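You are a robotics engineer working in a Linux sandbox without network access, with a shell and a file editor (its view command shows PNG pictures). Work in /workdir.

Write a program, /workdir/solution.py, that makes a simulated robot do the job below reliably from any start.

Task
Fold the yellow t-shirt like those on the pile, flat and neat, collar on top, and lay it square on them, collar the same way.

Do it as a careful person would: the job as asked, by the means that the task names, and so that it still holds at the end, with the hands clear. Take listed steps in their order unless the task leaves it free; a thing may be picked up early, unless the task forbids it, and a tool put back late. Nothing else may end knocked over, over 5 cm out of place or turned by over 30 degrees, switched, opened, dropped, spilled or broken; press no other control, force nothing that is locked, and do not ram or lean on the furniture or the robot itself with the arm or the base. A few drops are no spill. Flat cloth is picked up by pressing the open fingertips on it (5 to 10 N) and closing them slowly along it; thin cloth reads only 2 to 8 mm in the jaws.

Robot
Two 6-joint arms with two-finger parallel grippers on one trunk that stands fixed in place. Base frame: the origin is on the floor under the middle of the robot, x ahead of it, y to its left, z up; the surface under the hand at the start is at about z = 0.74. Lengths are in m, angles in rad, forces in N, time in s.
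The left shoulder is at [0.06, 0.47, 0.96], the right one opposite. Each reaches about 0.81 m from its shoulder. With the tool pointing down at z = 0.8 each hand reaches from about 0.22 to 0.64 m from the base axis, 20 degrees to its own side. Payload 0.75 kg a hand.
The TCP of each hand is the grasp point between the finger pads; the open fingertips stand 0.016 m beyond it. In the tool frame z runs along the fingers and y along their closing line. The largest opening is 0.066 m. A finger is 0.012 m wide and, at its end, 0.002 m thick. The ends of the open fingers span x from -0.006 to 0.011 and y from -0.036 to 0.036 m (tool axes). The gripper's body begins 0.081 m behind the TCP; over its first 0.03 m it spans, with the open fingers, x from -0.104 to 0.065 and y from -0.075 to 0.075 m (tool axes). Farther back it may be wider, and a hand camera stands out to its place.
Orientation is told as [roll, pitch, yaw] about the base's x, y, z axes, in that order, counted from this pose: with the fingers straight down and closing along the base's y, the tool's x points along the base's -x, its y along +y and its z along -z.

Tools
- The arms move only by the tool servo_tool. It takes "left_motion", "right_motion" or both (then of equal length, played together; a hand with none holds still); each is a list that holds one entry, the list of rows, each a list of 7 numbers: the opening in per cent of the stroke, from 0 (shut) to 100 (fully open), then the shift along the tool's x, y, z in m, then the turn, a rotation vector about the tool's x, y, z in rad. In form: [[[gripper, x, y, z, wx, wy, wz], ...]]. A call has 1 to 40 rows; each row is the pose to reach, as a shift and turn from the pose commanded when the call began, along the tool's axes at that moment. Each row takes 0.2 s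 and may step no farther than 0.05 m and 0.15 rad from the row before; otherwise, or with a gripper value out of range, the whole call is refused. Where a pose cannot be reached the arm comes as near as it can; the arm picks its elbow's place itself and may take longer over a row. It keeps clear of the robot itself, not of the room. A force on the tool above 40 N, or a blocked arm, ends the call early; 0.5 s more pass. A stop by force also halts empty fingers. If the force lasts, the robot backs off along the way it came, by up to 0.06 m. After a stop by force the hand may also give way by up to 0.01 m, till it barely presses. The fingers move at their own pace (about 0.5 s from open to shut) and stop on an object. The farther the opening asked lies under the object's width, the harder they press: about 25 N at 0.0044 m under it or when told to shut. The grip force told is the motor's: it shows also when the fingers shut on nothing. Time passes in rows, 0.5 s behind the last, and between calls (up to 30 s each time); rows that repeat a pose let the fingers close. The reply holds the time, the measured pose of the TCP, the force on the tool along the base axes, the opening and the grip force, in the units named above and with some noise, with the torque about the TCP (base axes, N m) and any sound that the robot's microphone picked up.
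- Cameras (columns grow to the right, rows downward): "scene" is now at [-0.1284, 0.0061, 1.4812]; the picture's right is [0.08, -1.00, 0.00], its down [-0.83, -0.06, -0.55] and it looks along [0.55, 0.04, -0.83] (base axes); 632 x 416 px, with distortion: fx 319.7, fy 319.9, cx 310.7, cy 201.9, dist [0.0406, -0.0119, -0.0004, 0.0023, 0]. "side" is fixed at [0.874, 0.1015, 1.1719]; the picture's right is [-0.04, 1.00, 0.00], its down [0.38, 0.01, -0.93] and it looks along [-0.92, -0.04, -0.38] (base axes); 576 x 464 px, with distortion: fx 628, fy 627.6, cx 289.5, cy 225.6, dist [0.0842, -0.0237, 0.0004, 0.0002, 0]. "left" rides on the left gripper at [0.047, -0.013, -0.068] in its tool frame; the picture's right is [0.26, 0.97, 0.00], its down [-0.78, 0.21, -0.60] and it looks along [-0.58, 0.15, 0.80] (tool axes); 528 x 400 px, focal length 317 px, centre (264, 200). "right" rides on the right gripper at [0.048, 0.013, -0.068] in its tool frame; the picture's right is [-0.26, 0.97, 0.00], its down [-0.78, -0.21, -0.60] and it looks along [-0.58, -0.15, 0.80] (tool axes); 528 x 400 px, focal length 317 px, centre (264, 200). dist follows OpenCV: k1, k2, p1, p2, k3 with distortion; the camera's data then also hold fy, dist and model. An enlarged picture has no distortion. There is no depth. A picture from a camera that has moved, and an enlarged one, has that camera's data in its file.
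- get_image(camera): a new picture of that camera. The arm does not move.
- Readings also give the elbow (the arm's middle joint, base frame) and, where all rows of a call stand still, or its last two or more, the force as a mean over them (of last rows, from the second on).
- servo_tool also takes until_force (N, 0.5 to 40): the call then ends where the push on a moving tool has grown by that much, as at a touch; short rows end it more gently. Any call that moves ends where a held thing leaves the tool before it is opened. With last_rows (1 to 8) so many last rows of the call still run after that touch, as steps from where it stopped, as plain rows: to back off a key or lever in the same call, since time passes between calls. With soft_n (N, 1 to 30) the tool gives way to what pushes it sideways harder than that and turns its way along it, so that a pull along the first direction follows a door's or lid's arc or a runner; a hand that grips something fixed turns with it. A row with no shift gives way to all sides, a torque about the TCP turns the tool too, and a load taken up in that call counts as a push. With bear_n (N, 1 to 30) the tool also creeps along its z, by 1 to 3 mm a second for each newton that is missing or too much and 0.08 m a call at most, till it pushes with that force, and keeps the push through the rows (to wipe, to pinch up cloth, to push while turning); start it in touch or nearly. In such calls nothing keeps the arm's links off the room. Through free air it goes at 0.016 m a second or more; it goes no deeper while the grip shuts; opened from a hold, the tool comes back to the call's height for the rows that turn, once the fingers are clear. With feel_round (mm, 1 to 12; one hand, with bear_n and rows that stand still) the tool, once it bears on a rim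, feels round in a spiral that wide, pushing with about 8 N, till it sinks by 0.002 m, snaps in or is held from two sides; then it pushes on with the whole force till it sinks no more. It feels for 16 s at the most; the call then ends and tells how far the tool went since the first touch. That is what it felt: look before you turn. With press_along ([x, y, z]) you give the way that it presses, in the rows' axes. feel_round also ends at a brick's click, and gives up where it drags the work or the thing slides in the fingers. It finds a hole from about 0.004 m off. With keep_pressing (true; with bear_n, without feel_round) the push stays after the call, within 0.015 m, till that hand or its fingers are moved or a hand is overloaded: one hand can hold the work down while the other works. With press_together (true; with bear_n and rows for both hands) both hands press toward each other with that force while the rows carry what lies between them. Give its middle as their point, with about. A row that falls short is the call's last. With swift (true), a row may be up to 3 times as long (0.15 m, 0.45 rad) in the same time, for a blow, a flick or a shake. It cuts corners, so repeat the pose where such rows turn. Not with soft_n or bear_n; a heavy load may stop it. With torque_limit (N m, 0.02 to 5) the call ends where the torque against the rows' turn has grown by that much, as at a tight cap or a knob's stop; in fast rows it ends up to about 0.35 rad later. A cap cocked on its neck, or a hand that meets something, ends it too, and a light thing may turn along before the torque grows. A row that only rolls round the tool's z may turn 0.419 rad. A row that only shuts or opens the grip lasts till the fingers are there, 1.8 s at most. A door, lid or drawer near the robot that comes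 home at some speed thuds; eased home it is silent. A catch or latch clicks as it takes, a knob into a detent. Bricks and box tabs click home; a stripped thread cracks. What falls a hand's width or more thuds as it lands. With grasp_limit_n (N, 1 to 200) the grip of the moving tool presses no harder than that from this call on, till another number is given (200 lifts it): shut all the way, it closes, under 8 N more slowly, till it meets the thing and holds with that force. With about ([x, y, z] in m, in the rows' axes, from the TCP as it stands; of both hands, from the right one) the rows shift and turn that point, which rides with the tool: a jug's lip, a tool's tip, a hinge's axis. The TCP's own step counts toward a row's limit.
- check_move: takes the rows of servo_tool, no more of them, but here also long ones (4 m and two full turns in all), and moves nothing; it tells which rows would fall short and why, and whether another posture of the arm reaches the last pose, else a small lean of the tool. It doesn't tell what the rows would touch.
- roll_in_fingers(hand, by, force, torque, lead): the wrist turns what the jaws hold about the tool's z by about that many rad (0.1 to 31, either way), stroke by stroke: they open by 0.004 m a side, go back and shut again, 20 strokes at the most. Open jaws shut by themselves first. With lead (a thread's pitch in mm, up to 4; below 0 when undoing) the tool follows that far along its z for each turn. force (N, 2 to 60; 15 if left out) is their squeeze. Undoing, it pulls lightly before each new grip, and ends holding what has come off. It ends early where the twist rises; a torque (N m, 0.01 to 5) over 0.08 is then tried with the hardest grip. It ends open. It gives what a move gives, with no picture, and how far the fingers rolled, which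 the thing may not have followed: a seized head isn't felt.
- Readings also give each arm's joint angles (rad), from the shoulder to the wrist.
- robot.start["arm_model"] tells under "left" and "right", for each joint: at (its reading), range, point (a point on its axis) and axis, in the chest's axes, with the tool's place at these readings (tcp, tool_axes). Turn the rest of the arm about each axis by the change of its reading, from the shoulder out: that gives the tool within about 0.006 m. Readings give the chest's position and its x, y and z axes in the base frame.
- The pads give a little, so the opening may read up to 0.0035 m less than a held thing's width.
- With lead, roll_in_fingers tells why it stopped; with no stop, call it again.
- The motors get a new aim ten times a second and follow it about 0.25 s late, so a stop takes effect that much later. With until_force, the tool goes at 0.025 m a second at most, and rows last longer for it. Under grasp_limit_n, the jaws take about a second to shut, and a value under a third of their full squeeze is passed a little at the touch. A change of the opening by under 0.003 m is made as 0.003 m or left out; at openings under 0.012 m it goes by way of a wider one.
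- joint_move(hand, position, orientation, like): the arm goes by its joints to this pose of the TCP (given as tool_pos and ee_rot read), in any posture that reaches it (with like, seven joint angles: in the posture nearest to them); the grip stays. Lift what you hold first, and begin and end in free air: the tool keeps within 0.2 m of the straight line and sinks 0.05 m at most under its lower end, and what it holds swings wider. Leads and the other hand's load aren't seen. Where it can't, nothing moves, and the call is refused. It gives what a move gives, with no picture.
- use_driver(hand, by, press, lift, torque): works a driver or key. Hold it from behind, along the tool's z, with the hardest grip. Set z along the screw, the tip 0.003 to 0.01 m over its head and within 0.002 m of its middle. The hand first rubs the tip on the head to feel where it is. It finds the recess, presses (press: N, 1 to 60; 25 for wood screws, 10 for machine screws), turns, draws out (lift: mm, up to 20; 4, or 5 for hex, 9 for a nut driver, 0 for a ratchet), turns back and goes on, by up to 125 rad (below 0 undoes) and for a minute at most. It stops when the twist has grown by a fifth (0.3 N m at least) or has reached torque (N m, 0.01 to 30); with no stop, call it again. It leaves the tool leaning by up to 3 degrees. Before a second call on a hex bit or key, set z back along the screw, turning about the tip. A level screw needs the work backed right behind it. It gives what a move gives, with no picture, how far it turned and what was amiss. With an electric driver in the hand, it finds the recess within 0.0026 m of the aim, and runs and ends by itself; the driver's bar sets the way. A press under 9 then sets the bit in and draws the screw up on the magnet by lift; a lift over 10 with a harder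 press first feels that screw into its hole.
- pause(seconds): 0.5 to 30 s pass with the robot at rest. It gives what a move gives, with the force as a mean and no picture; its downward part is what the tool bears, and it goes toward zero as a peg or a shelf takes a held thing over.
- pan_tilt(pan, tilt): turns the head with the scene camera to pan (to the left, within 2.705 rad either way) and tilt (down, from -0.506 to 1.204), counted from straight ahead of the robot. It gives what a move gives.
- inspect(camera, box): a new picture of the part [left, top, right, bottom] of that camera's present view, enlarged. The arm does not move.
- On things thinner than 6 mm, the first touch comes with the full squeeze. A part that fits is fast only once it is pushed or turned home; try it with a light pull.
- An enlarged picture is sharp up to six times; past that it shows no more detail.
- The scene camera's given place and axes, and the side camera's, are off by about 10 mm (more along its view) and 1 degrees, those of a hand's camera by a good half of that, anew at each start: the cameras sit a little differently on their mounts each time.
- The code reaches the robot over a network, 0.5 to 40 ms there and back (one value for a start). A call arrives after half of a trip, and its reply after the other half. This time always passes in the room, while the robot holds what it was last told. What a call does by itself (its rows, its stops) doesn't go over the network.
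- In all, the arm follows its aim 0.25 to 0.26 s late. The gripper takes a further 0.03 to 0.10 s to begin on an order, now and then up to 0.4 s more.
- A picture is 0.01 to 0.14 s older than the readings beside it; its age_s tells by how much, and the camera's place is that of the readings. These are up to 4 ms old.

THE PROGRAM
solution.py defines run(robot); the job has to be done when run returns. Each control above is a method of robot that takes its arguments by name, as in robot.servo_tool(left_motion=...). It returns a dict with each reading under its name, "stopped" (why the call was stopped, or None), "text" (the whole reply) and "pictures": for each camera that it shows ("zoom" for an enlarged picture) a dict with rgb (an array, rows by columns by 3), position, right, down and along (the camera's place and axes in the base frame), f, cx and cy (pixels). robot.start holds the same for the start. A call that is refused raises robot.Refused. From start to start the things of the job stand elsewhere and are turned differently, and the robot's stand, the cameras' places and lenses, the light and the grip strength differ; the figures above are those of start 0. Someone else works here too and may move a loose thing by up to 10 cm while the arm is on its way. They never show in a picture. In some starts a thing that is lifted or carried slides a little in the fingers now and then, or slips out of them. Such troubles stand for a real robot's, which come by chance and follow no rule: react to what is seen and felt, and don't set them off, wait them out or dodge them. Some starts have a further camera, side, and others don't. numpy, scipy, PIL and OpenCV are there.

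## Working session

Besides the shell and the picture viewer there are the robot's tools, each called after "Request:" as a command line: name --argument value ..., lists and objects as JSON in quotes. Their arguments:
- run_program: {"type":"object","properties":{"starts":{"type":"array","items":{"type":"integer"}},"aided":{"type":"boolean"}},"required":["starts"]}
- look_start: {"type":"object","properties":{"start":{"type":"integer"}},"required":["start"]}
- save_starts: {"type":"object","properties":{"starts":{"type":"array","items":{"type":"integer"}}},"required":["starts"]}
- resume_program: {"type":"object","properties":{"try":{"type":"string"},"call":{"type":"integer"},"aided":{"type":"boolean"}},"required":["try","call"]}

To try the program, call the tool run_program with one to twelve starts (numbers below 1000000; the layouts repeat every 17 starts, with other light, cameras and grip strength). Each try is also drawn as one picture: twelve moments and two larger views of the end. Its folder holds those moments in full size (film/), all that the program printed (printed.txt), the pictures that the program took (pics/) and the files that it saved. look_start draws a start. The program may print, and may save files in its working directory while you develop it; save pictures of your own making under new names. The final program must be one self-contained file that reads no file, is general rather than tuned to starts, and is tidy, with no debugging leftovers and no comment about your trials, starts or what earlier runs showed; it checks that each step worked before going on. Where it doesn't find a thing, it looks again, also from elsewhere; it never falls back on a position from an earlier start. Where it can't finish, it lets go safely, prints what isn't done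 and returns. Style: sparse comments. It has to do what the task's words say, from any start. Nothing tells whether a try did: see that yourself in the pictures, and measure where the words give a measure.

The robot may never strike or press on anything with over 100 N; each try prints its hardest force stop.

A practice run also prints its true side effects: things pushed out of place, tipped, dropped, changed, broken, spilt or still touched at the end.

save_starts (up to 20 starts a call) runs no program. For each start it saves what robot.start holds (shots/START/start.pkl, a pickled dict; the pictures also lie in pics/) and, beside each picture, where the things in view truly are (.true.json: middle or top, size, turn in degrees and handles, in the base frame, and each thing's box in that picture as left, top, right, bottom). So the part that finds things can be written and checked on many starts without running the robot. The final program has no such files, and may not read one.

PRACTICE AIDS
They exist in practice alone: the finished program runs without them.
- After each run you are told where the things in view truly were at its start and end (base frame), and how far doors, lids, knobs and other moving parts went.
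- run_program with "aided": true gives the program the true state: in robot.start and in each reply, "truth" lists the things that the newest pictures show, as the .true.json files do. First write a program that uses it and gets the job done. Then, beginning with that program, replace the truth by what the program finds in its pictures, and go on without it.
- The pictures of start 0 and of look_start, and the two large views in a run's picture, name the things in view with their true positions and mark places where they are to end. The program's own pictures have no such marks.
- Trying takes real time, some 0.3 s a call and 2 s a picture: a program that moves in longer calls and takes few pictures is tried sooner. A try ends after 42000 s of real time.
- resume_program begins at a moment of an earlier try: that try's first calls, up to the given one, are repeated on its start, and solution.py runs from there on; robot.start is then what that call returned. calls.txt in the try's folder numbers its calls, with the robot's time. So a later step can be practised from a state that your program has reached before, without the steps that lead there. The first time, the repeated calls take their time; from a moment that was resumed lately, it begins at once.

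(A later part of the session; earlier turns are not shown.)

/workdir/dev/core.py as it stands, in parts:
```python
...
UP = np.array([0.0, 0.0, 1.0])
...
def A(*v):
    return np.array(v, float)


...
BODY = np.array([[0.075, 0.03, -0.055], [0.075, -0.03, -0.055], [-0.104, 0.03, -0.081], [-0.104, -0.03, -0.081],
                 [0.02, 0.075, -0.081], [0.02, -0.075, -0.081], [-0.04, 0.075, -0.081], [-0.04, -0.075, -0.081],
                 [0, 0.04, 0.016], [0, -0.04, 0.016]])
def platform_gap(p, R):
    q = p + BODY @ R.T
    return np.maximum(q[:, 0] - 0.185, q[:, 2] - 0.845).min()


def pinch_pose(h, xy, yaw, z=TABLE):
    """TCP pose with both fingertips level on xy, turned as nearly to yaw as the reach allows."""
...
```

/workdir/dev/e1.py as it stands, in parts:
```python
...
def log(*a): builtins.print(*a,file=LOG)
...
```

```bash
cd /workdir/runs; for s in 126 120 118; do echo "=== $s"; grep -n -A2 -E "^(STOP|LOST|SHORT|PARK STOP)" 028_start$s/log.txt | cut -c1-260 | head -50; done
```

```text
=== 126
271:SHORT 9 0.7000000000000455 ht_elbow: [0.17, -0.3149, 1.2001]
272-left joints allow a turn about the tool's z of: [1.92, -4.189]
273-right joints allow a turn about the tool's z of: [3.665, -2.269]
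--
280:LOST t=306.7 real=7979  
281-     l [0.445, 0.1709, 1.1893] err [-2  2 -4] rerr 0.01 F [-6.1, 4.5, -6.8] w 0.0 20.1
282-     r [0.446, -0.1303, 1.1897] err [ 0  0 -5] rerr 0.02 F [-6.5, -6.3, -7.0] w 0.0 20.6
--
314:SHORT 9 0.6999999999999886 : [0.1681, -0.3128, 1.1988]
315-left joints allow a turn about the tool's z of: [0.0, -2.793]
316-right joints allow a turn about the tool's z of: [3.665, -2.269]
--
323:LOST t=321.2 real=8352  
324-     l [0.4471, 0.1704, 1.1885] err [ 0  1 -5] rerr 0.01 F [-5.8, 5.2, -5.5] w 0.0 20.5
325-     r [0.4477, -0.1322, 1.186] err [ 2 -1 -9] rerr 0.02 F [-5.7, -4.7, -5.4] w 0.0 19.6
--
357:SHORT 9 0.8000000000000114 lbow: [0.1679, -0.313, 1.2]
358-left joints allow a turn about the tool's z of: [0.0, -3.316]
359-right joints allow a turn about the tool's z of: [3.665, -2.269]
--
366:LOST t=335.7 real=8793  
367-     l [0.4448, 0.1715, 1.1879] err [-2  2 -6] rerr 0.01 F [-5.5, 4.7, -5.6] w 0.0 20.1
368-     r [0.447, -0.1327, 1.1856] err [ 1 -1 -9] rerr 0.02 F [-5.7, -5.5, -5.7] w 0.0 21.0
--
400:SHORT 9 0.6999999999999886 w: [0.1681, -0.3123, 1.199]
401-left joints allow a turn about the tool's z of: [0.0, -3.142]
402-right joints allow a turn about the tool's z of: [3.665, -2.269]
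--
409:LOST t=350.4 real=9196  
410-     l [0.4465, 0.1712, 1.1873] err [ 0  2 -6] rerr 0.01 F [-6.8, 4.8, -7.4] w 0.0 20.4
411-     r [0.4478, -0.1295, 1.1857] err [ 2  2 -9] rerr 0.02 F [-7.5, -6.3, -7.1] w 0.0 20.8
--
443:SHORT 9 0.7999999999999545 w: [0.1669, -0.3109, 1.198]
444-left joints allow a turn about the tool's z of: [0.0, -2.793]
445-right joints allow a turn about the tool's z of: [3.665, -2.269]
--
452:LOST t=365.4 real=9552  
453-     l [0.4449, 0.1679, 1.1891] err [-2  0 -4] rerr 0.01 F [-6.1, 5.5, -7.4] w 0.0 20.2
454-     r [0.4468, -0.1292, 1.1858] err [ 1  1 -9] rerr 0.02 F [-7.1, -5.9, -6.7] w 0.0 20.5
--
486:SHORT 9 0.6999999999999886 ght_elbow: [0.166, -0.311, 1.1982]
487-left joints allow a turn about the tool's z of: [0.0, -3.316]
488-right joints allow a turn about the tool's z of: [3.665, -2.269]
--
495:LOST t=380.0 real=9920  
496-     l [0.4471, 0.1699, 1.1885] err [ 0  1 -5] rerr 0.01 F [-6.9, 4.9, -6.4] w 0.0 20.4
497-     r [0.4496, -0.1308, 1.1845] err [  4   0 -10] rerr 0.02 F [-6.9, -5.2, -5.9] w 0.0 20.2
--
529:SHORT 9 0.8000000000000114 ht_elbow: [0.168, -0.3099, 1.1978]
530-left joints allow a turn about the tool's z of: [0.0, -4.189]
=== 120
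233:SHORT 2 0.6999999999999886 ; short by 0.007 m and 0.052 rad)
234-left joints allow a turn about the tool's z of: [3.84, -2.094]
235-right joints allow a turn about the tool's z of: [2.618, -0.175]
--
239:STOP t=271.2 real=6859  
240-     l [0.5059, 0.1487, 0.7577] err [0 0 0] rerr 0.00 F [-1.4, 0.9, 10.3] w 0.0362 0.2
241-     r [0.2559, 0.1653, 0.7712] err [0 0 0] rerr 0.00 F [-1.1, -2.6, 2.2] w 0.0362 0.1
--
267:SHORT 2 0.6999999999999886 ; short by 0.008 m and 0.052 rad)
268-left joints allow a turn about the tool's z of: [3.84, -2.269]
269-right joints allow a turn about the tool's z of: [2.618, -0.175]
--
273:STOP t=283.3 real=7217  
274-     l [0.4996, 0.1498, 0.7575] err [0 0 0] rerr 0.00 F [-2.7, 2.0, 10.3] w 0.0362 0.1
275-     r [0.2514, 0.1642, 0.7706] err [0 0 0] rerr 0.00 F [-2.9, -5.3, 3.4] w 0.0362 0.0
--
283:SHORT 3 0.9000000000000341  body; short by 0.007 m and 0.0 rad)
284-left joints allow a turn about the tool's z of: [3.84, -2.269]
285-right joints allow a turn about the tool's z of: [2.618, 0.0]
--
289:STOP t=290.8 real=7373  
290-     l [0.5009, 0.1544, 0.758] err [0 0 0] rerr 0.00 F [-4.4, 3.6, 7.0] w 0.036 0.1
291-     r [0.2549, 0.1617, 0.7674] err [0 0 0] rerr 0.00 F [-3.1, -11.1, 3.4] w 0.0362 0.1
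=== 118
350:SHORT 12 1.7999999999999545 
351-right_elbow: [0.331, -0.3759, 1.0661]
352-left joints allow a turn about the tool's z of: [3.84, -2.269]
--
357:SHORT 8 1.2000000000000455 ]
358-right_elbow: [0.2581, -0.402, 1.1819]
359-left joints allow a turn about the tool's z of: [3.84, -2.269]
--
364:PARK STOP t=378.6 real=9130  
365-     l [0.6548, 0.0796, 0.8713] err [0 0 0] rerr 0.00 F [7.8, -5.9, -6.4] w 0.0366 0.0
366-     r [0.5844, -0.187, 0.8971] err [0 0 0] rerr 0.00 F [6.7, 1.9, -2.8] w 0.0356 0.0
367:SHORT 2 0.7999999999999545 oulder); short by 0.052 m and 0.297 rad)
368-left joints allow a turn about the tool's z of: [3.84, -2.269]
369-right joints allow a turn about the tool's z of: [0.0, -6.109]
--
373:PARK STOP t=381.4 real=9143  
374-     l [0.6538, 0.0836, 0.8766] err [0 0 0] rerr 0.00 F [8.5, -5.9, -5.2] w 0.0396 0.1
375-     r [0.5532, -0.2222, 0.919] err [0 0 0] rerr 0.00 F [6.9, 1.8, -3.0] w 0.0389 0.1
376:SHORT 16 1.0 houlder); short by 0.011 m and 0.07 rad)
377-left joints allow a turn about the tool's z of: [3.84, -2.094]
378-right joints allow a turn about the tool's z of: [0.0, -6.109]
--
382:PARK STOP t=382.4 real=9149  
383-     l [0.6515, 0.0871, 0.8769] err [0 0 0] rerr 0.00 F [9.4, -5.5, -5.5] w 0.0396 0.1
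384-     r [0.5451, -0.2307, 0.9213] err [0 0 0] rerr 0.00 F [7.9, 2.1, -3.7] w 0.0389 0.0
--
395:SHORT 7 1.0 ulder); short by 0.054 m and 0.332 rad)
396-left joints allow a turn about the tool's z of: [3.142, -2.793]
397-right joints allow a turn about the tool's z of: [0.0, -6.109]
--
401:PARK STOP t=389.0 real=9187  
402-     l [0.2885, 0.4194, 1.113] err [0 0 0] rerr 0.00 F [2.2, -0.9, 3.2] w 0.0396 0.0
403-     r [0.5366, -0.2401, 0.9313] err [0 0 0] rerr 0.00 F [6.0, 3.4, -2.6] w 0.0389 0.1
404:SHORT 8 0.8999999999999773 oulder); short by 0.05 m and 0.297 rad)
405-left joints allow a turn about the tool's z of: [3.142, -2.793]
406-right joints allow a turn about the tool's z of: [0.0, -6.109]
--
410:PARK STOP t=389.9 real=9192  
411-     l [0.2906, 0.4211, 1.108] err [0 0 0] rerr 0.00 F [4.0, -0.4, 4.2] w 0.0396 0.0
412-     r [0.5325, -0.2448, 0.933] err [0 0 0] rerr 0.00 F [7.5, 1.6, -2.5] w 0.0389 0.0
413:SHORT 14 1.0 oulder); short by 0.02 m and 0.122 rad)
414-left joints allow a turn about the tool's z of: [3.142, -2.793]
415-right joints allow a turn about the tool's z of: [0.0, -6.109]
--
419:PARK STOP t=390.9 real=9198  
420-     l [0.2907, 0.4212, 1.1038] err [0 0 0] rerr 0.00 F [3.3, -1.0, 3.8] w 0.0396 0.1
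421-     r [0.5255, -0.2517, 0.9347] err [0 0 0] rerr 0.00 F [7.3, 1.2, -2.4] w 0.0389 0.1
--
435:SHORT 7 1.0 ulder); short by 0.051 m and 0.314 rad)
436-left joints allow a turn about the tool's z of: [3.142, -2.793]
```

```bash
cd /workdir/runs; ls -d 028*; cd ../dev; cat op.py; python3 op.py 028 330 117 119 120 122 124 129 130 131 133
```

```text
028_start117
028_start118
028_start119
028_start120
028_start122
028_start124
028_start126
028_start129
028_start130
028_start131
028_start132
028_start133
"""op.py RUN w starts: bundle before the tow and on the pile (pile outline drawn), and at the end."""
from big import *
log=lambda *a:None
exec(open('shape.py').read())
run,w=sys.argv[1],int(sys.argv[2]); cols=[]
for k in sys.argv[3:]:
    d=f'/workdir/runs/{run}_start{k}'; L=open(d+'/log.txt').read().split('\n')
    for i in [i for i,l in enumerate(L) if l.startswith('on pile')]:
        v=[l.split()[0] for l in L[:i] if re.match(r'v\d+_bundle',l)]; last=[l.split()[0] for l in L if re.match(r'v\d+_bundle',l)][-1]
        x,y,a=map(float,re.sub(r'[\[\]]',' ',[l for l in L[:i] if l.startswith('pile at')][-1]).split()[2:5])
        F=Frame((x,y),np.radians(a)); col=[]
        for n,f in enumerate((v[-2],v[-1],last)):
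            im=cv2.imread(f'{d}/{f}_raw.png'); T=json.load(open(f'{d}/{f}.json'))
            m=biggest(opened(colours(im[:,:,::-1].astype(np.float32))[1],2)); q=np.argwhere(m); c=(q.min(0)+q.max(0))/2; r=80
            o=cv2.resize(cv2.getRectSubPix(im,(2*r,2*r),(c[1],c[0])),(w,w),interpolation=cv2.INTER_CUBIC)
            P=lambda xy:np.round((to_px(xy)-c[::-1]+r)*w/2/r).astype(np.int32)
            if n==1: cv2.polylines(o,[P(F(BOX*FOLDED))],True,(0,0,255),1)
            if n:
                for t in T['all'] or []:
                    if 'white' in t['name']: cv2.polylines(o,[P(Frame(t['centre'][:2],np.radians(t['yaw']+90))(BOX*FOLDED))],True,(255,0,0),1)
            cv2.putText(o,f'{k} {f}',(2,14),0,.5,(255,255,255),1); col.append(o)
        cols.append(np.vstack(col))
sheet(cols,min(len(cols),6),'s.png')
```

View /workdir/dev/s.png

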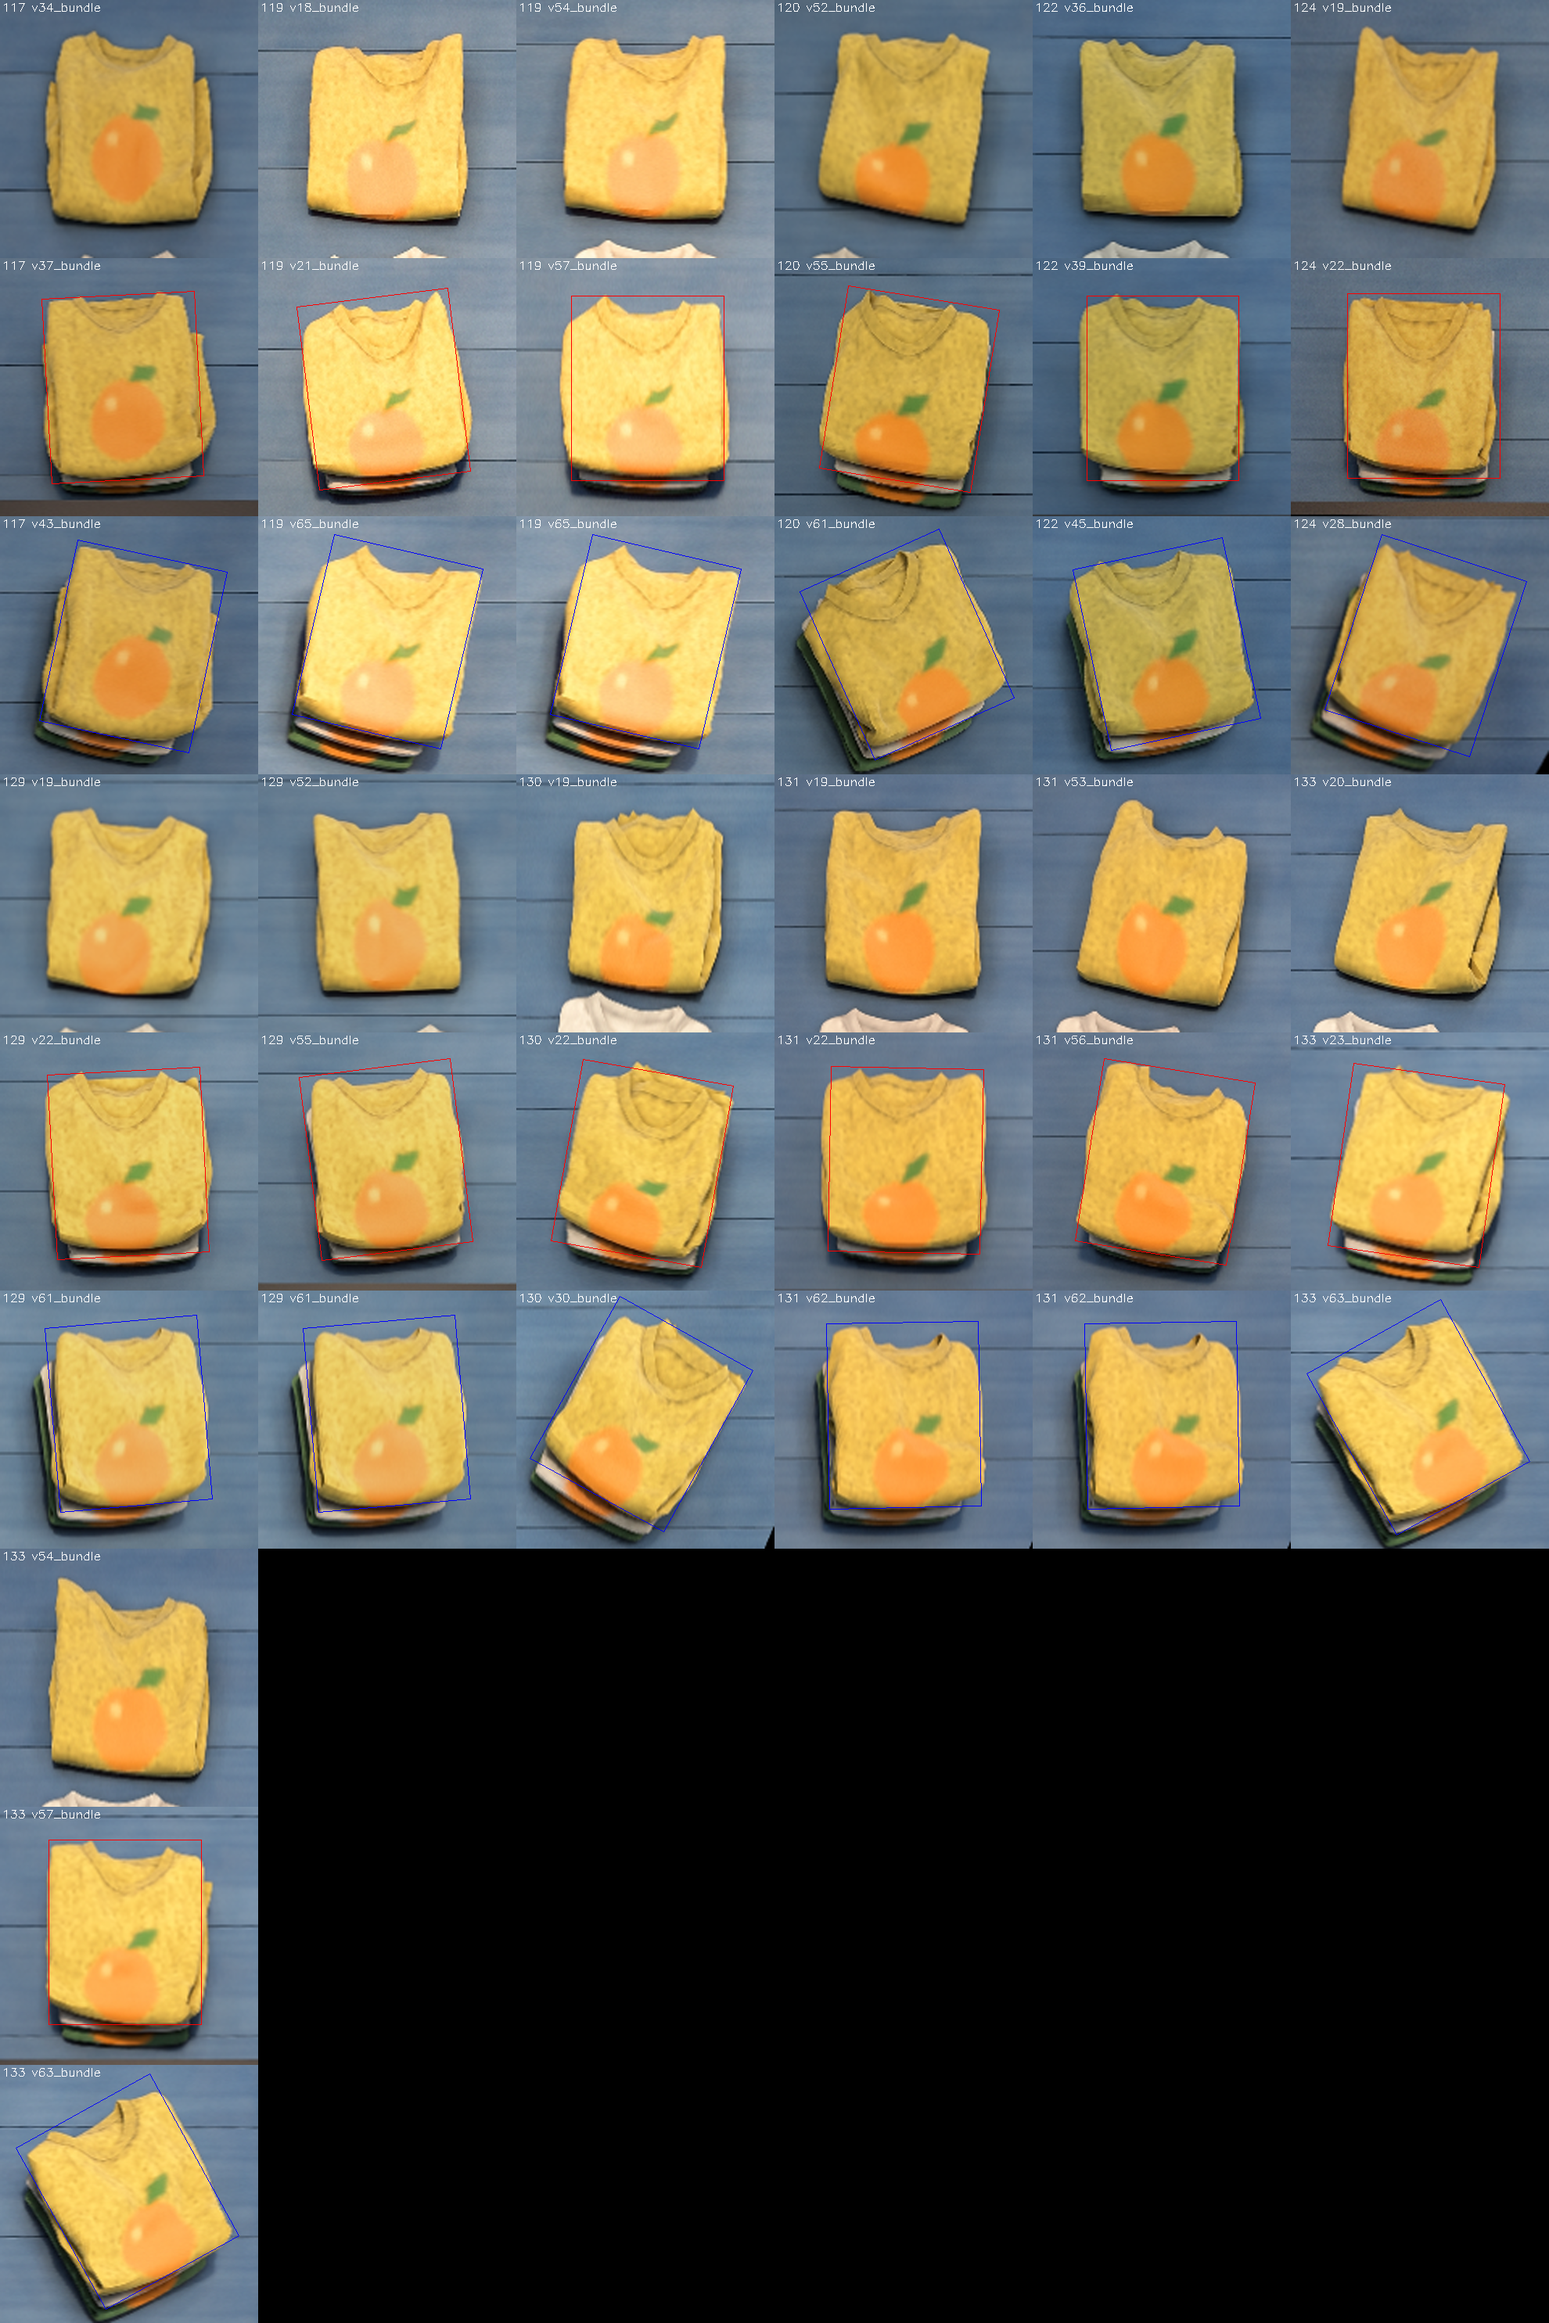

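```bash
cd /workdir/runs; sed -n 225,330p 028_start126/log.txt | cut -c1-220; grep -n -B1 -A3 "short" 028_start126/calls.txt | cut -c1-300 | head -30
```

```text
['drawn', 'ends', 'pair', 'ends', 'pair', 'ends']
   pile size [0.221 0.183] 1668
hem score 0.84
sleeve score 0.76
down t=281.5 real=7006  
     l [0.4687, -0.0264, 0.7598] err [ 4 -4 11] rerr 0.02 F [0.6, -2.4, 6.1] w 0.0363 0.2
     r [0.2691, -0.1954, 0.7586] err [3 5 7] rerr 0.02 F [0.5, 1.0, 5.3] w 0.0363 0.1
down t=282.2 real=7043  
     l [0.4696, -0.0271, 0.7595] err [ 5 -5 16] rerr 0.02 F [-4.3, 4.8, 11.6] w 0.0363 1.0
     r [0.2694, -0.1951, 0.7583] err [3 5 9] rerr 0.02 F [-1.3, -2.1, 12.0] w 0.0363 0.5
shut t=284.9 real=7215  
     l [0.4641, -0.0202, 0.7934] err [ -1   2 -16] rerr 0.01 F [8.0, -12.0, -3.6] w 0.002 19.7
     r [0.2641, -0.2018, 0.804] err [-2 -2 -4] rerr 0.02 F [0.1, 0.9, -4.9] w 0.0022 22.6
   span 0.278 got 0.276
   span 0.313 got 0.303
   span 0.348 got 0.325
     truth [[0.236, 0.121, 0.755], [0.255, -0.164, 0.755], [0.574, -0.192, 0.741], [0.543, 0.201, 0.744]] neck [0.569, 0.022, 0.741] open 0.81 top 0.783 [([0.393, -0.471], -113.0), ([0.392, -0.463], -115.0)]
v28_spread area 0.1272
['drawn', 'ends', 'pair', 'ends', 'pair', 'ends', 'pair']
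   pile size [0.222 0.182] 1667
hem score 0.98
sleeve score 0.8
down t=298.8 real=7684  
     l [0.2531, 0.129, 0.7632] err [ 5 -4 11] rerr 0.01 F [0.9, -1.4, 2.3] w 0.0299 0.1
     r [0.2748, -0.1654, 0.759] err [2 5 8] rerr 0.02 F [-1.1, -0.4, 11.4] w 0.0293 0.5
down t=299.5 real=7719  
     l [0.253, 0.129, 0.763] err [ 5 -4 18] rerr 0.01 F [0.9, -0.6, 3.0] w 0.0299 0.1
     r [0.2748, -0.1655, 0.759] err [2 5 7] rerr 0.02 F [-2.0, -1.9, 10.3] w 0.0293 0.7
down t=300.2 real=7753  
     l [0.2529, 0.1291, 0.7629] err [ 5 -3 25] rerr 0.01 F [0.9, -0.7, 2.8] w 0.0299 0.1
     r [0.2748, -0.1655, 0.759] err [2 5 7] rerr 0.02 F [-1.1, -1.6, 10.6] w 0.0293 0.2
down t=301.0 real=7788  
     l [0.2528, 0.1292, 0.7628] err [ 5 -3 32] rerr 0.01 F [1.8, -0.7, 2.6] w 0.0299 0.1
     r [0.2748, -0.1655, 0.759] err [2 5 7] rerr 0.02 F [-2.3, -2.3, 10.4] w 0.0293 0.2
down t=301.7 real=7823  
     l [0.2528, 0.1293, 0.7626] err [ 5 -3 39] rerr 0.01 F [0.1, -0.7, 3.3] w 0.0299 0.1
     r [0.2748, -0.1655, 0.759] err [2 5 7] rerr 0.02 F [-1.1, -2.7, 12.5] w 0.0293 0.1
down t=302.4 real=7856  
     l [0.2526, 0.1294, 0.762] err [ 5 -3 45] rerr 0.01 F [0.8, 0.1, 2.7] w 0.0299 0.1
     r [0.2748, -0.1655, 0.759] err [2 5 6] rerr 0.02 F [-1.8, -2.0, 11.7] w 0.0293 0.3
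down t=303.1 real=7886  
     l [0.2525, 0.1295, 0.7618] err [ 5 -3 52] rerr 0.01 F [0.6, -0.7, 2.1] w 0.0299 0.0
     r [0.2748, -0.1655, 0.759] err [2 5 5] rerr 0.02 F [-1.0, -1.4, 10.1] w 0.0293 0.6
down t=303.9 real=7915  
     l [0.2524, 0.1296, 0.7617] err [ 5 -3 60] rerr 0.01 F [1.1, -0.8, 3.1] w 0.0299 0.0
     r [0.2748, -0.1656, 0.759] err [2 5 6] rerr 0.02 F [-0.8, -1.6, 10.0] w 0.0293 0.4
SHORT 9 0.7000000000000455 ht_elbow: [0.17, -0.3149, 1.2001]
left joints allow a turn about the tool's z of: [1.92, -4.189]
right joints allow a turn about the tool's z of: [3.665, -2.269]
chest position: [-0.0002, 0.0, 0.96]
chest axes: [[1.0, 0.0, 0.0001], [0.0, 1.0, 0.0], [-0.0001, 0.0, 1.0]]
head pan, tilt: [0.002, 0.869]
shut t=304.6 real=7944  
     l [0.2524, 0.1297, 0.7616] err [0 0 0] rerr 0.00 F [-0.2, -0.9, 3.3] w 0.0299 0.0
     r [0.2748, -0.1656, 0.759] err [0 0 0] rerr 0.00 F [-1.8, -0.7, 9.6] w 0.0293 0.8
LOST t=306.7 real=7979  
     l [0.445, 0.1709, 1.1893] err [-2  2 -4] rerr 0.01 F [-6.1, 4.5, -6.8] w 0.0 20.1
     r [0.446, -0.1303, 1.1897] err [ 0  0 -5] rerr 0.02 F [-6.5, -6.3, -7.0] w 0.0 20.6
setback the cloth slipped
     truth [[0.236, 0.124, 0.747], [0.253, -0.165, 0.747], [0.574, -0.192, 0.741], [0.543, 0.201, 0.744]] neck [0.569, 0.022, 0.741] open 0.81 top 0.783 [([0.393, -0.471], -113.0), ([0.392, -0.463], -115.0)]
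v29_spread area 0.1278
['drawn', 'ends', 'pair', 'ends', 'pair', 'ends', 'pair']
   pile size [0.221 0.182] 1665
hem score 0.99
sleeve score 0.79
down t=313.5 real=8025  
     l [0.2448, 0.13, 0.7649] err [-2 -2 13] rerr 0.01 F [1.1, -1.1, 3.4] w 0.0299 0.1
     r [0.2701, -0.1649, 0.7583] err [-1  2  7] rerr 0.00 F [-3.7, -4.6, 26.8] w 0.0306 1.6
down t=314.2 real=8050  
     l [0.245, 0.13, 0.7645] err [-2 -2 20] rerr 0.01 F [-0.2, -0.7, 3.0] w 0.0299 0.1
     r [0.2701, -0.1649, 0.7585] err [-1  2  2] rerr 0.00 F [-4.0, -2.7, 16.9] w 0.0306 1.0
down t=314.9 real=8076  
     l [0.2449, 0.1301, 0.7642] err [-2 -2 26] rerr 0.01 F [1.2, -1.2, 3.1] w 0.0299 0.0
     r [0.2699, -0.1651, 0.7586] err [-2  2 -2] rerr 0.00 F [-1.2, 0.6, 8.4] w 0.0304 0.6
down t=315.7 real=8101  
     l [0.2448, 0.1302, 0.7641] err [-2 -1 33] rerr 0.01 F [0.6, -1.0, 3.0] w 0.0299 0.1
     r [0.2699, -0.1651, 0.7586] err [-2  2 -1] rerr 0.00 F [-2.5, 0.2, 7.6] w 0.0304 0.5
down t=316.4 real=8137  
     l [0.2448, 0.1304, 0.764] err [-2 -1 40] rerr 0.01 F [0.4, -1.7, 1.9] w 0.0299 0.0
     r [0.27, -0.1651, 0.7587] err [-1  2  1] rerr 0.00 F [-1.6, 0.0, 9.3] w 0.0304 0.5
down t=317.1 real=8172  
     l [0.2448, 0.1306, 0.7632] err [-2 -1 46] rerr 0.01 F [0.2, -0.8, 2.7] w 0.0299 0.0
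     r [0.27, -0.1651, 0.7586] err [-1  2  2] rerr 0.00 F [-1.2, -1.2, 10.8] w 0.0304 1.0
down t=317.9 real=8207  
     l [0.2447, 0.1307, 0.7631] err [-2 -1 53] rerr 0.01 F [-0.2, -0.6, 2.4] w 0.0299 0.0
     r [0.27, -0.165, 0.7586] err [-1  2  1] rerr 0.00 F [-1.7, -0.8, 11.0] w 0.0304 0.6
down t=318.6 real=8249  
     l [0.2447, 0.1308, 0.763] err [-2 -1 61] rerr 0.01 F [-0.1, -1.2, 2.1] w 0.0299 0.0
     r [0.27, -0.165, 0.7586] err [-1  2  1] rerr 0.00 F [-2.3, -1.6, 11.6] w 0.0304 1.2
SHORT 9 0.6999999999999886 : [0.1681, -0.3128, 1.1988]
left joints allow a turn about the tool's z of: [0.0, -2.793]
right joints allow a turn about the tool's z of: [3.665, -2.269]
chest position: [-0.0002, 0.0, 0.96]
chest axes: [[1.0, 0.0, 0.0001], [0.0, 1.0, -0.0001], [-0.0001, 0.0001, 1.0]]
head pan, tilt: [0.002, 0.869]
shut t=319.3 real=8295  
     l [0.2446, 0.1309, 0.7629] err [0 0 0] rerr 0.00 F [0.5, 0.2, 2.3] w 0.0299 0.1
     r [0.27, -0.165, 0.7586] err [0 0 0] rerr 0.00 F [-1.0, 0.4, 10.1] w 0.0304 1.0
LOST t=321.2 real=8352  
     l [0.4471, 0.1704, 1.1885] err [ 0  1 -5] rerr 0.01 F [-5.8, 5.2, -5.5] w 0.0 20.5
     r [0.4477, -0.1322, 1.186] err [ 2 -1 -9] rerr 0.02 F [-5.7, -4.7, -5.4] w 0.0 19.6
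setback the cloth slipped
     truth [[0.236, 0.124, 0.747], [0.253, -0.164, 0.747], [0.574, -0.192, 0.741], [0.543, 0.201, 0.744]] neck [0.569, 0.022, 0.742] open 0.81 top 0.782 [([0.393, -0.471], -113.0), ([0.392, -0.463], -115.0)]
v30_spread area 0.1279
['drawn', 'ends', 'pair', 'ends', 'pair', 'ends', 'pair']
   pile size [0.222 0.182] 1666
```

```bash
cd /workdir/runs; ls 028_start126 | head -20; grep -n -E "30[34]\.[0-9]" 028_start126/calls.txt | cut -c1-900 | head; echo; grep -n -E "27[01]\.[0-9]" 028_start120/calls.txt | cut -c1-900 | head -5; cat ../dev/jp2.py; cat ../dev/ik.py
```

```text
calls.txt
film
film.png
hanging04.png
hanging42.png
log.txt
pics
printed.txt
solution.py
v01_spread.json
v01_spread_raw.png
v02_spread.json
v02_spread_raw.png
v03_spread.json
v03_spread_raw.png
v04_spread.json
v04_spread_raw.png
v05_spread.json
v05_spread_raw.png
v06_fold_sides.json
259:259 303.1 s servo_tool
260:260 303.9 s servo_tool
261:261 304.6 s servo_tool

231:231 270.5 s servo_tool
232:232 271.2 s servo_tool
"""Joint path of the park after the half fold."""
from fake import *
import os
os.makedirs('/tmp/fake',exist_ok=True); os.chdir('/tmp/fake')
sp=importlib.util.spec_from_file_location('sol','/workdir/solution.py'); m=importlib.util.module_from_spec(sp); sp.loader.exec_module(m)
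A=m.A
for yawd in (-8,0,8):
    f=Fake(9); f.mod=m; j=m.Job(f); yaw=np.radians(yawd); a=j.arms
    goal=A(0.683,0.012); half=0.075*m.way(yaw+np.pi/2)
    for h in m.HANDS:
        p,R=j.place(h,goal+m.SIDE[h]*half,m.TABLE+0.026,m.edge_tool(h,yaw+0.15*m.SIDE[h],1.0,2.75*m.SIDE[h]))
        a.sent[h]=p,R; f.r[h+'_tool_pos']=p.tolist(); f.r[h+'_ee_rot']=Rot.from_matrix(R@DOWN).as_euler('xyz').tolist(); a.r=f.r; f.j[h]=ik(h,p,R)
    play=a.play
    def spy(paths,**kw):
        for k in range(len(paths['left'])): print('   ',*[(paths[h][k][0].round(2),ik(h,*paths[h][k][:2])[3:].round(2)) for h in m.HANDS])
        return play(paths,**kw)
    a.play=spy; print(yawd); j.unclasp()
import numpy as np
def ik(h,p,R):
    """base yaw, upper-arm elevation, forearm elevation, forearm roll, wrist pitch, wrist roll"""
    w=p-0.2*R[:,2]-np.array([0.06,0.47*(1 if h=='left' else -1),0.96])
    az=np.arctan2(w[1],w[0]); r=np.hypot(w[0],w[1]); d=min(np.linalg.norm(w),0.6057); el=np.arctan2(w[2],r)
    a=np.arccos((0.3058**2+d*d-0.09)/(2*0.3058*d)); b=np.arccos((0.09+d*d-0.3058**2)/(0.6*d))
    up,fo=el+a,el-b
    e=np.array([np.cos(az),np.sin(az),0]); s=np.array([-np.sin(az),np.cos(az),0]); Z=np.array([0,0,1.])
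    f=e*np.cos(fo)+Z*np.sin(fo); n=np.cross(s,f)
    z=R[:,2]; pitch=np.arccos(np.clip(z@f,-1,1)); roll=np.arctan2(z@s,z@n)
    ax=np.cross(f,z); ax/=np.linalg.norm(ax)+1e-12
    spin=np.arctan2(np.cross(ax,R[:,1])@z,ax@R[:,1])
    return np.array([az,up,fo,roll,pitch,spin])
```

```bash
cd /workdir/dev; cat > /tmp/q1.py <<'E'
exec(open('/workdir/dev/core.py').read())
for h,xy,yaw in (('left',(0.25,0.13),1.63),('left',(0.243,0.13),1.63),('right',(0.27,-0.165),1.63),('right',(0.245,0.165),0.0),('right',(0.245,0.165),3.0),('right',(0.245,0.165),2.4)):
    p,R=pinch_pose(h,A(*xy),yaw); q=p+BODY@R.T
    print(h,p.round(3),'z',R[:,2].round(2),'x',R[:,0].round(2),'y',R[:,1].round(2),platform_gap(p,R).round(3),platform_gap(p-0.03*UP,R).round(3)); print(q[np.argsort(q[:,0])[:4]].round(3))
E
python3 /tmp/q1.py; sed -n 222,242p ../runs/028_start120/log.txt | cut -c1-250; grep -rn "platform\|own body\|robot's body" ../runs/0*/printed.txt 2>/dev/null | cut -c1-260 | sed 's/.*printed.txt//' | head -12
```

```text
left [0.251 0.135 0.758] z [-0.05 -0.29 -0.96] x [ 0.17  0.94 -0.3 ] y [ 0.98 -0.18 -0.  ] -0.0 -0.01
[[0.175 0.134 0.847]
 [0.185 0.19  0.829]
 [0.208 0.066 0.866]
 [0.211 0.137 0.742]]
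left [0.244 0.133 0.757] z [-0.07 -0.19 -0.98] x [ 0.33  0.92 -0.2 ] y [ 0.94 -0.33 -0.  ] -0.0 -0.019
[[0.166 0.136 0.845]
 [0.185 0.192 0.833]
 [0.187 0.062 0.857]
 [0.205 0.143 0.742]]
right [ 0.27  -0.165  0.756] z [ 0. -0. -1.] x [ 0.06 -1.    0.  ] y [-1.   -0.06  0.  ] 0.008 0.008
[[ 0.193 -0.13   0.837]
 [ 0.196 -0.189  0.837]
 [ 0.23  -0.167  0.74 ]
 [ 0.234 -0.063  0.837]]
right [0.247 0.158 0.758] z [-0.12  0.42 -0.9 ] x [ 0.24 -0.87 -0.43] y [-0.96 -0.27 -0.  ] 0.003 -0.011
[[0.174 0.139 0.848]
 [0.189 0.087 0.822]
 [0.202 0.207 0.876]
 [0.206 0.154 0.743]]
right [0.247 0.157 0.758] z [-0.1   0.47 -0.88] x [ 0.18 -0.86 -0.48] y [-0.98 -0.21  0.  ] -0.0 -0.011
[[0.174 0.138 0.848]
 [0.185 0.087 0.819]
 [0.206 0.157 0.744]
 [0.206 0.203 0.879]]
right [0.249 0.157 0.758] z [-0.28  0.49 -0.83] x [ 0.4  -0.72 -0.56] y [-0.87 -0.49  0.  ] 0.005 0.005
[[0.19  0.109 0.847]
 [0.204 0.177 0.883]
 [0.21  0.146 0.745]
 [0.214 0.066 0.813]]
     l [0.5054, 0.1491, 0.7574] err [ 7 -2 34] rerr 0.02 F [-6.6, 5.6, 17.7] w 0.0365 0.7
     r [0.2559, 0.1653, 0.772] err [ 5  1 52] rerr 0.02 F [-0.9, -3.0, 3.3] w 0.0362 0.1
down t=268.9 real=6812  
     l [0.5059, 0.1487, 0.7577] err [ 8 -2 26] rerr 0.02 F [-1.9, 2.7, 8.8] w 0.0362 0.1
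     r [0.2559, 0.1652, 0.7718] err [ 5  1 63] rerr 0.05 F [-1.3, -2.9, 1.3] w 0.0362 0.2
down t=269.7 real=6829  
     l [0.5059, 0.1487, 0.7577] err [ 8 -2 28] rerr 0.02 F [-0.3, 1.0, 10.6] w 0.0362 0.0
     r [0.256, 0.1654, 0.7715] err [ 6  1 77] rerr 0.10 F [-1.2, -2.1, 2.3] w 0.0362 0.1
down t=270.5 real=6844  
     l [0.5059, 0.1487, 0.7577] err [ 8 -2 28] rerr 0.02 F [-0.9, 0.8, 9.7] w 0.0362 1.1
     r [0.256, 0.1653, 0.7713] err [ 6  1 89] rerr 0.17 F [-1.0, -2.8, 2.6] w 0.0362 0.0
SHORT 2 0.6999999999999886 ; short by 0.007 m and 0.052 rad)
left joints allow a turn about the tool's z of: [3.84, -2.094]
right joints allow a turn about the tool's z of: [2.618, -0.175]
chest position: [-0.0002, 0.0, 0.9599]
chest axes: [[1.0, 0.0, 0.0002], [0.0, 1.0, 0.0], [-0.0002, 0.0, 1.0]]
head pan, tilt: [0.0, 0.867]
STOP t=271.2 real=6859  
     l [0.5059, 0.1487, 0.7577] err [0 0 0] rerr 0.00 F [-1.4, 0.9, 10.3] w 0.0362 0.2
     r [0.2559, 0.1653, 0.7712] err [0 0 0] rerr 0.00 F [-1.1, -2.6, 2.2] w 0.0362 0.1
setback a move was stopped
```

```bash
cd /workdir/runs; ls 028_start130/film 028_start130 | head -80; for s in 117 119 120 122 124 129 130 131 133; do echo $s $(ls 028_start$s | grep -c "^w") $(grep "truth" 028_start$s/log.txt | tail -1 | cut -c1-220); done; python3 - <<'E'
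import re,glob
n=0
for f in glob.glob('/workdir/runs/02[68]_start*/log.txt'):
    L=open(f).read().split('\n'); mode=False
    for l in L:
        if not l.startswith('     '): mode=l.startswith('down')
        elif mode:
            m=re.match(r'\s+([lr]) \[(.*?)\] err \[(.*?)\] rerr \S+ F \[(.*?)\]',l)
            if m:
                e=int(m[3].split()[2]); F=float(m[4].split(',')[2]); n+=1
                if (e>20 and F<5.5 and '126' not in f) or e>34 and '126' not in f or F>27: print(f[14:26],l[:110])
print(n)
E
```

```text
028_start130:
calls.txt
film
film.png
hanging04.png
log.txt
pics
printed.txt
solution.py
v01_spread.json
v01_spread_raw.png
v02_spread.json
v02_spread_raw.png
v03_spread.json
v03_spread_raw.png
v04_spread.json
v04_spread_raw.png
v05_spread.json
v05_spread_raw.png
v06_fold_sides.json
v06_fold_sides_raw.png
v07_fold_flap.json
v07_fold_flap_raw.png
v08_fold_sides.json
v08_fold_sides_raw.png
v09_fold_flap.json
v09_fold_flap_raw.png
v10_fold_sides.json
v10_fold_sides_raw.png
v13_fold_half.json
v13_fold_half_raw.png
v15_bundle.json
v15_bundle_raw.png
v16_folded.jpg
v19_bundle.json
v19_bundle_raw.png
v22_bundle.json
v22_bundle_raw.png
v23_stacked.jpg
v24_bundle.json
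v24_bundle_raw.png
v26_bundle.json
v26_bundle_raw.png
v28_bundle.json
v28_bundle_raw.png
v30_bundle.json
v30_bundle_raw.png
v31_home.jpg
w16_folded.jpg
w23_stacked.jpg
w31_home.jpg
z11_nipped.jpg
z12_raised.jpg
z14_landed.jpg
z17_pushed.jpg
z18_pushed.jpg
z20_corners.jpg
z21_there.jpg
z25_pushed.jpg
z27_pushed.jpg
z29_pushed.jpg

028_start130/film:
00_0s.png
01_22s.png
02_35s.png
03_67s.png
04_98s.png
05_117s.png
06_140s.png
07_154s.png
08_182s.png
09_211s.png
10_227s.png
11_241s.png
117 3 truth [[0.496, -0.352, 0.793], [0.488, -0.455, 0.791], [0.428, -0.344, 0.79], [0.436, -0.382, 0.805]] neck [0.548, -0.408, 0.781] open 0.31 top 0.82 [([0.434, -0.383], -102.0), ([0.44, -0.389], -102.0)]
119 5 truth [[0.557, -0.413, 0.801], [0.564, -0.459, 0.793], [0.444, -0.452, 0.794], [0.482, -0.4, 0.787]] neck [0.588, -0.416, 0.789] open 0.29 top 0.819 [([0.496, -0.4], -103.0), ([0.495, -0.407], -103.0)]
120 4 truth [[0.453, -0.361, 0.798], [0.483, -0.441, 0.798], [0.388, -0.432, 0.786], [0.413, -0.469, 0.807]] neck [0.488, -0.397, 0.803] open 0.27 top 0.818 [([0.414, -0.449], -66.0), ([0.412, -0.453], -67.0)]
122 3 truth [[0.547, -0.284, 0.795], [0.544, -0.348, 0.8], [0.437, -0.347, 0.787], [0.414, -0.3, 0.789]] neck [0.561, -0.302, 0.79] open 0.28 top 0.82 [([0.465, -0.329], -78.0), ([0.475, -0.321], -79.0)]
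124 3 truth [[0.486, -0.514, 0.793], [0.465, -0.565, 0.796], [0.32, -0.519, 0.8], [0.362, -0.474, 0.792]] neck [0.473, -0.532, 0.802] open 0.27 top 0.82 [([0.386, -0.509], -108.0), ([0.386, -0.511], -108.0)]
129 5 truth [[0.586, -0.328, 0.794], [0.584, -0.406, 0.794], [0.485, -0.348, 0.788], [0.511, -0.328, 0.805]] neck [0.603, -0.37, 0.788] open 0.26 top 0.825 [([0.504, -0.372], -85.0), ([0.518, -0.367], -85.0)]
130 3 truth [[0.514, -0.429, 0.807], [0.515, -0.452, 0.807], [0.454, -0.336, 0.8], [0.453, -0.36, 0.787]] neck [0.525, -0.435, 0.814] open 0.27 top 0.825 [([0.459, -0.386], -119.0), ([0.464, -0.387], -119.0)]
131 5 truth [[0.498, -0.323, 0.792], [0.522, -0.385, 0.804], [0.43, -0.348, 0.79], [0.441, -0.285, 0.801]] neck [0.557, -0.355, 0.783] open 0.27 top 0.822 [([0.464, -0.359], -89.0), ([0.477, -0.359], -89.0)]
133 5 truth [[0.476, -0.198, 0.798], [0.491, -0.261, 0.79], [0.389, -0.265, 0.787], [0.381, -0.227, 0.809]] neck [0.503, -0.219, 0.784] open 0.29 top 0.819 [([0.418, -0.264], -61.0), ([0.416, -0.27], -62.0)]
028_start126      r [0.2681, -0.1607, 0.7584] err [1 0 7] rerr 0.00 F [-4.2, -7.5, 28.8] w 0.0306 1.6
028_start126      r [0.2673, -0.1618, 0.7583] err [-1 -1  7] rerr 0.00 F [-5.4, -8.3, 29.5] w 0.0306 1.7
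028_start126      r [0.2644, -0.1594, 0.7583] err [-4  0  7] rerr 0.01 F [-5.5, -6.8, 28.8] w 0.0306 0.9
028_start131      r [0.3269, -0.494, 0.759] err [0 9 6] rerr 0.03 F [-8.7, -0.9, 27.8] w 0.0661 0.0
028_start119      r [0.3167, -0.3484, 0.7598] err [2 7 6] rerr 0.02 F [-5.6, 0.8, 27.1] w 0.0658 1.1
028_start120      l [0.5034, 0.1509, 0.7687] err [ 5  0 22] rerr 0.01 F [0.6, -0.8, 3.3] w 0.0362 0.0
028_start120      r [0.2563, 0.1658, 0.7744] err [ 6  2 28] rerr 0.01 F [0.2, 0.8, 2.5] w 0.0362 0.1
028_start120      l [0.5031, 0.1507, 0.7582] err [ 5 -1 23] rerr 0.01 F [0.4, -0.2, 3.1] w 0.0362 0.1
028_start120      r [0.256, 0.1653, 0.7722] err [ 6  1 39] rerr 0.01 F [-0.1, -3.3, 2.2] w 0.0362 0.0
028_start120      r [0.2559, 0.1653, 0.772] err [ 5  1 52] rerr 0.02 F [-0.9, -3.0, 3.3] w 0.0362 0.1
028_start120      r [0.2559, 0.1652, 0.7718] err [ 5  1 63] rerr 0.05 F [-1.3, -2.9, 1.3] w 0.0362 0.2
028_start120      r [0.256, 0.1654, 0.7715] err [ 6  1 77] rerr 0.10 F [-1.2, -2.1, 2.3] w 0.0362 0.1
028_start120      r [0.256, 0.1653, 0.7713] err [ 6  1 89] rerr 0.17 F [-1.0, -2.8, 2.6] w 0.0362 0.0
028_start120      r [0.2511, 0.164, 0.771] err [-6 -1 25] rerr 0.01 F [-2.3, -6.4, 2.9] w 0.0362 0.0
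028_start120      r [0.2512, 0.1641, 0.771] err [-6 -1 37] rerr 0.01 F [-2.4, -7.7, 3.5] w 0.0362 0.0
028_start120      r [0.2512, 0.1641, 0.7709] err [-6 -1 49] rerr 0.04 F [-2.5, -7.8, 2.0] w 0.0362 0.0
028_start120      r [0.2512, 0.1642, 0.7708] err [-6 -1 62] rerr 0.08 F [-2.8, -6.5, 1.5] w 0.0362 0.0
028_start120      r [0.2513, 0.1642, 0.7708] err [-5 -1 76] rerr 0.13 F [-2.2, -6.2, 3.6] w 0.0362 0.0
028_start120      r [0.2513, 0.1642, 0.7707] err [-5 -1 87] rerr 0.19 F [-2.5, -6.3, 2.8] w 0.0362 0.0
026_start108      r [0.3011, -0.4847, 0.759] err [1 5 6] rerr 0.03 F [-10.0, -1.9, 38.1] w 0.066 0.1
028_start118      l [0.3918, 0.3735, 0.7631] err [ 6 -4 11] rerr 0.02 F [-5.3, 1.7, 27.1] w 0.0366 1.6
026_start102      r [0.5251, -0.0757, 0.7746] err [ 1 -4 10] rerr 0.02 F [-19.3, -16.9, 27.8] w 0.05 3.8
026_start102      l [0.3078, 0.1322, 0.7599] err [ 8 -1 11] rerr 0.02 F [-6.0, 15.2, 28.7] w 0.066 0.6
026_start102      r [0.3183, -0.3891, 0.76] err [ 4 -2  6] rerr 0.02 F [-9.2, -1.8, 34.3] w 0.0643 0.0
028_start133      l [0.3083, 0.1535, 0.8018] err [20  8 11] rerr 0.02 F [-3.9, 13.2, 34.5] w 0.0353 0.1
028_start133      l [0.4554, 0.3959, 0.7653] err [18 -4 16] rerr 0.05 F [-7.4, 1.4, 30.4] w 0.0357 1.0
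028_start133      l [0.283, 0.3403, 0.7591] err [18  0  6] rerr 0.02 F [0.3, 2.7, 29.7] w 0.037 0.5
1023
```

```bash
cd /workdir/dev; python3 - <<'E'
import cv2,glob,numpy as np
ims=[]
for s in (117,119,120,122,124,129,130,131,133):
    f=sorted(glob.glob(f'/workdir/runs/028_start{s}/w*_stacked.jpg'))[-1]
    im=cv2.imread(f); hsv=cv2.cvtColor(im,cv2.COLOR_BGR2HSV); m=(hsv[...,0]>18)&(hsv[...,0]<36)&(hsv[...,1]>110)&(hsv[...,2]>90)
    n,lab,st,c=cv2.connectedComponentsWithStats(m.astype(np.uint8)); i=1+st[1:,4].argmax()
    o=cv2.getRectSubPix(im,(260,190),tuple(c[i]+(0,15))); o=cv2.resize(o,(520,380),interpolation=cv2.INTER_CUBIC); cv2.putText(o,str(s),(4,18),0,.6,(255,255,255),1); ims.append(o)
cv2.imwrite('s.png',np.vstack([np.hstack(ims[i:i+3]) for i in (0,3,6)]))
E
```

```text
(no output)
```

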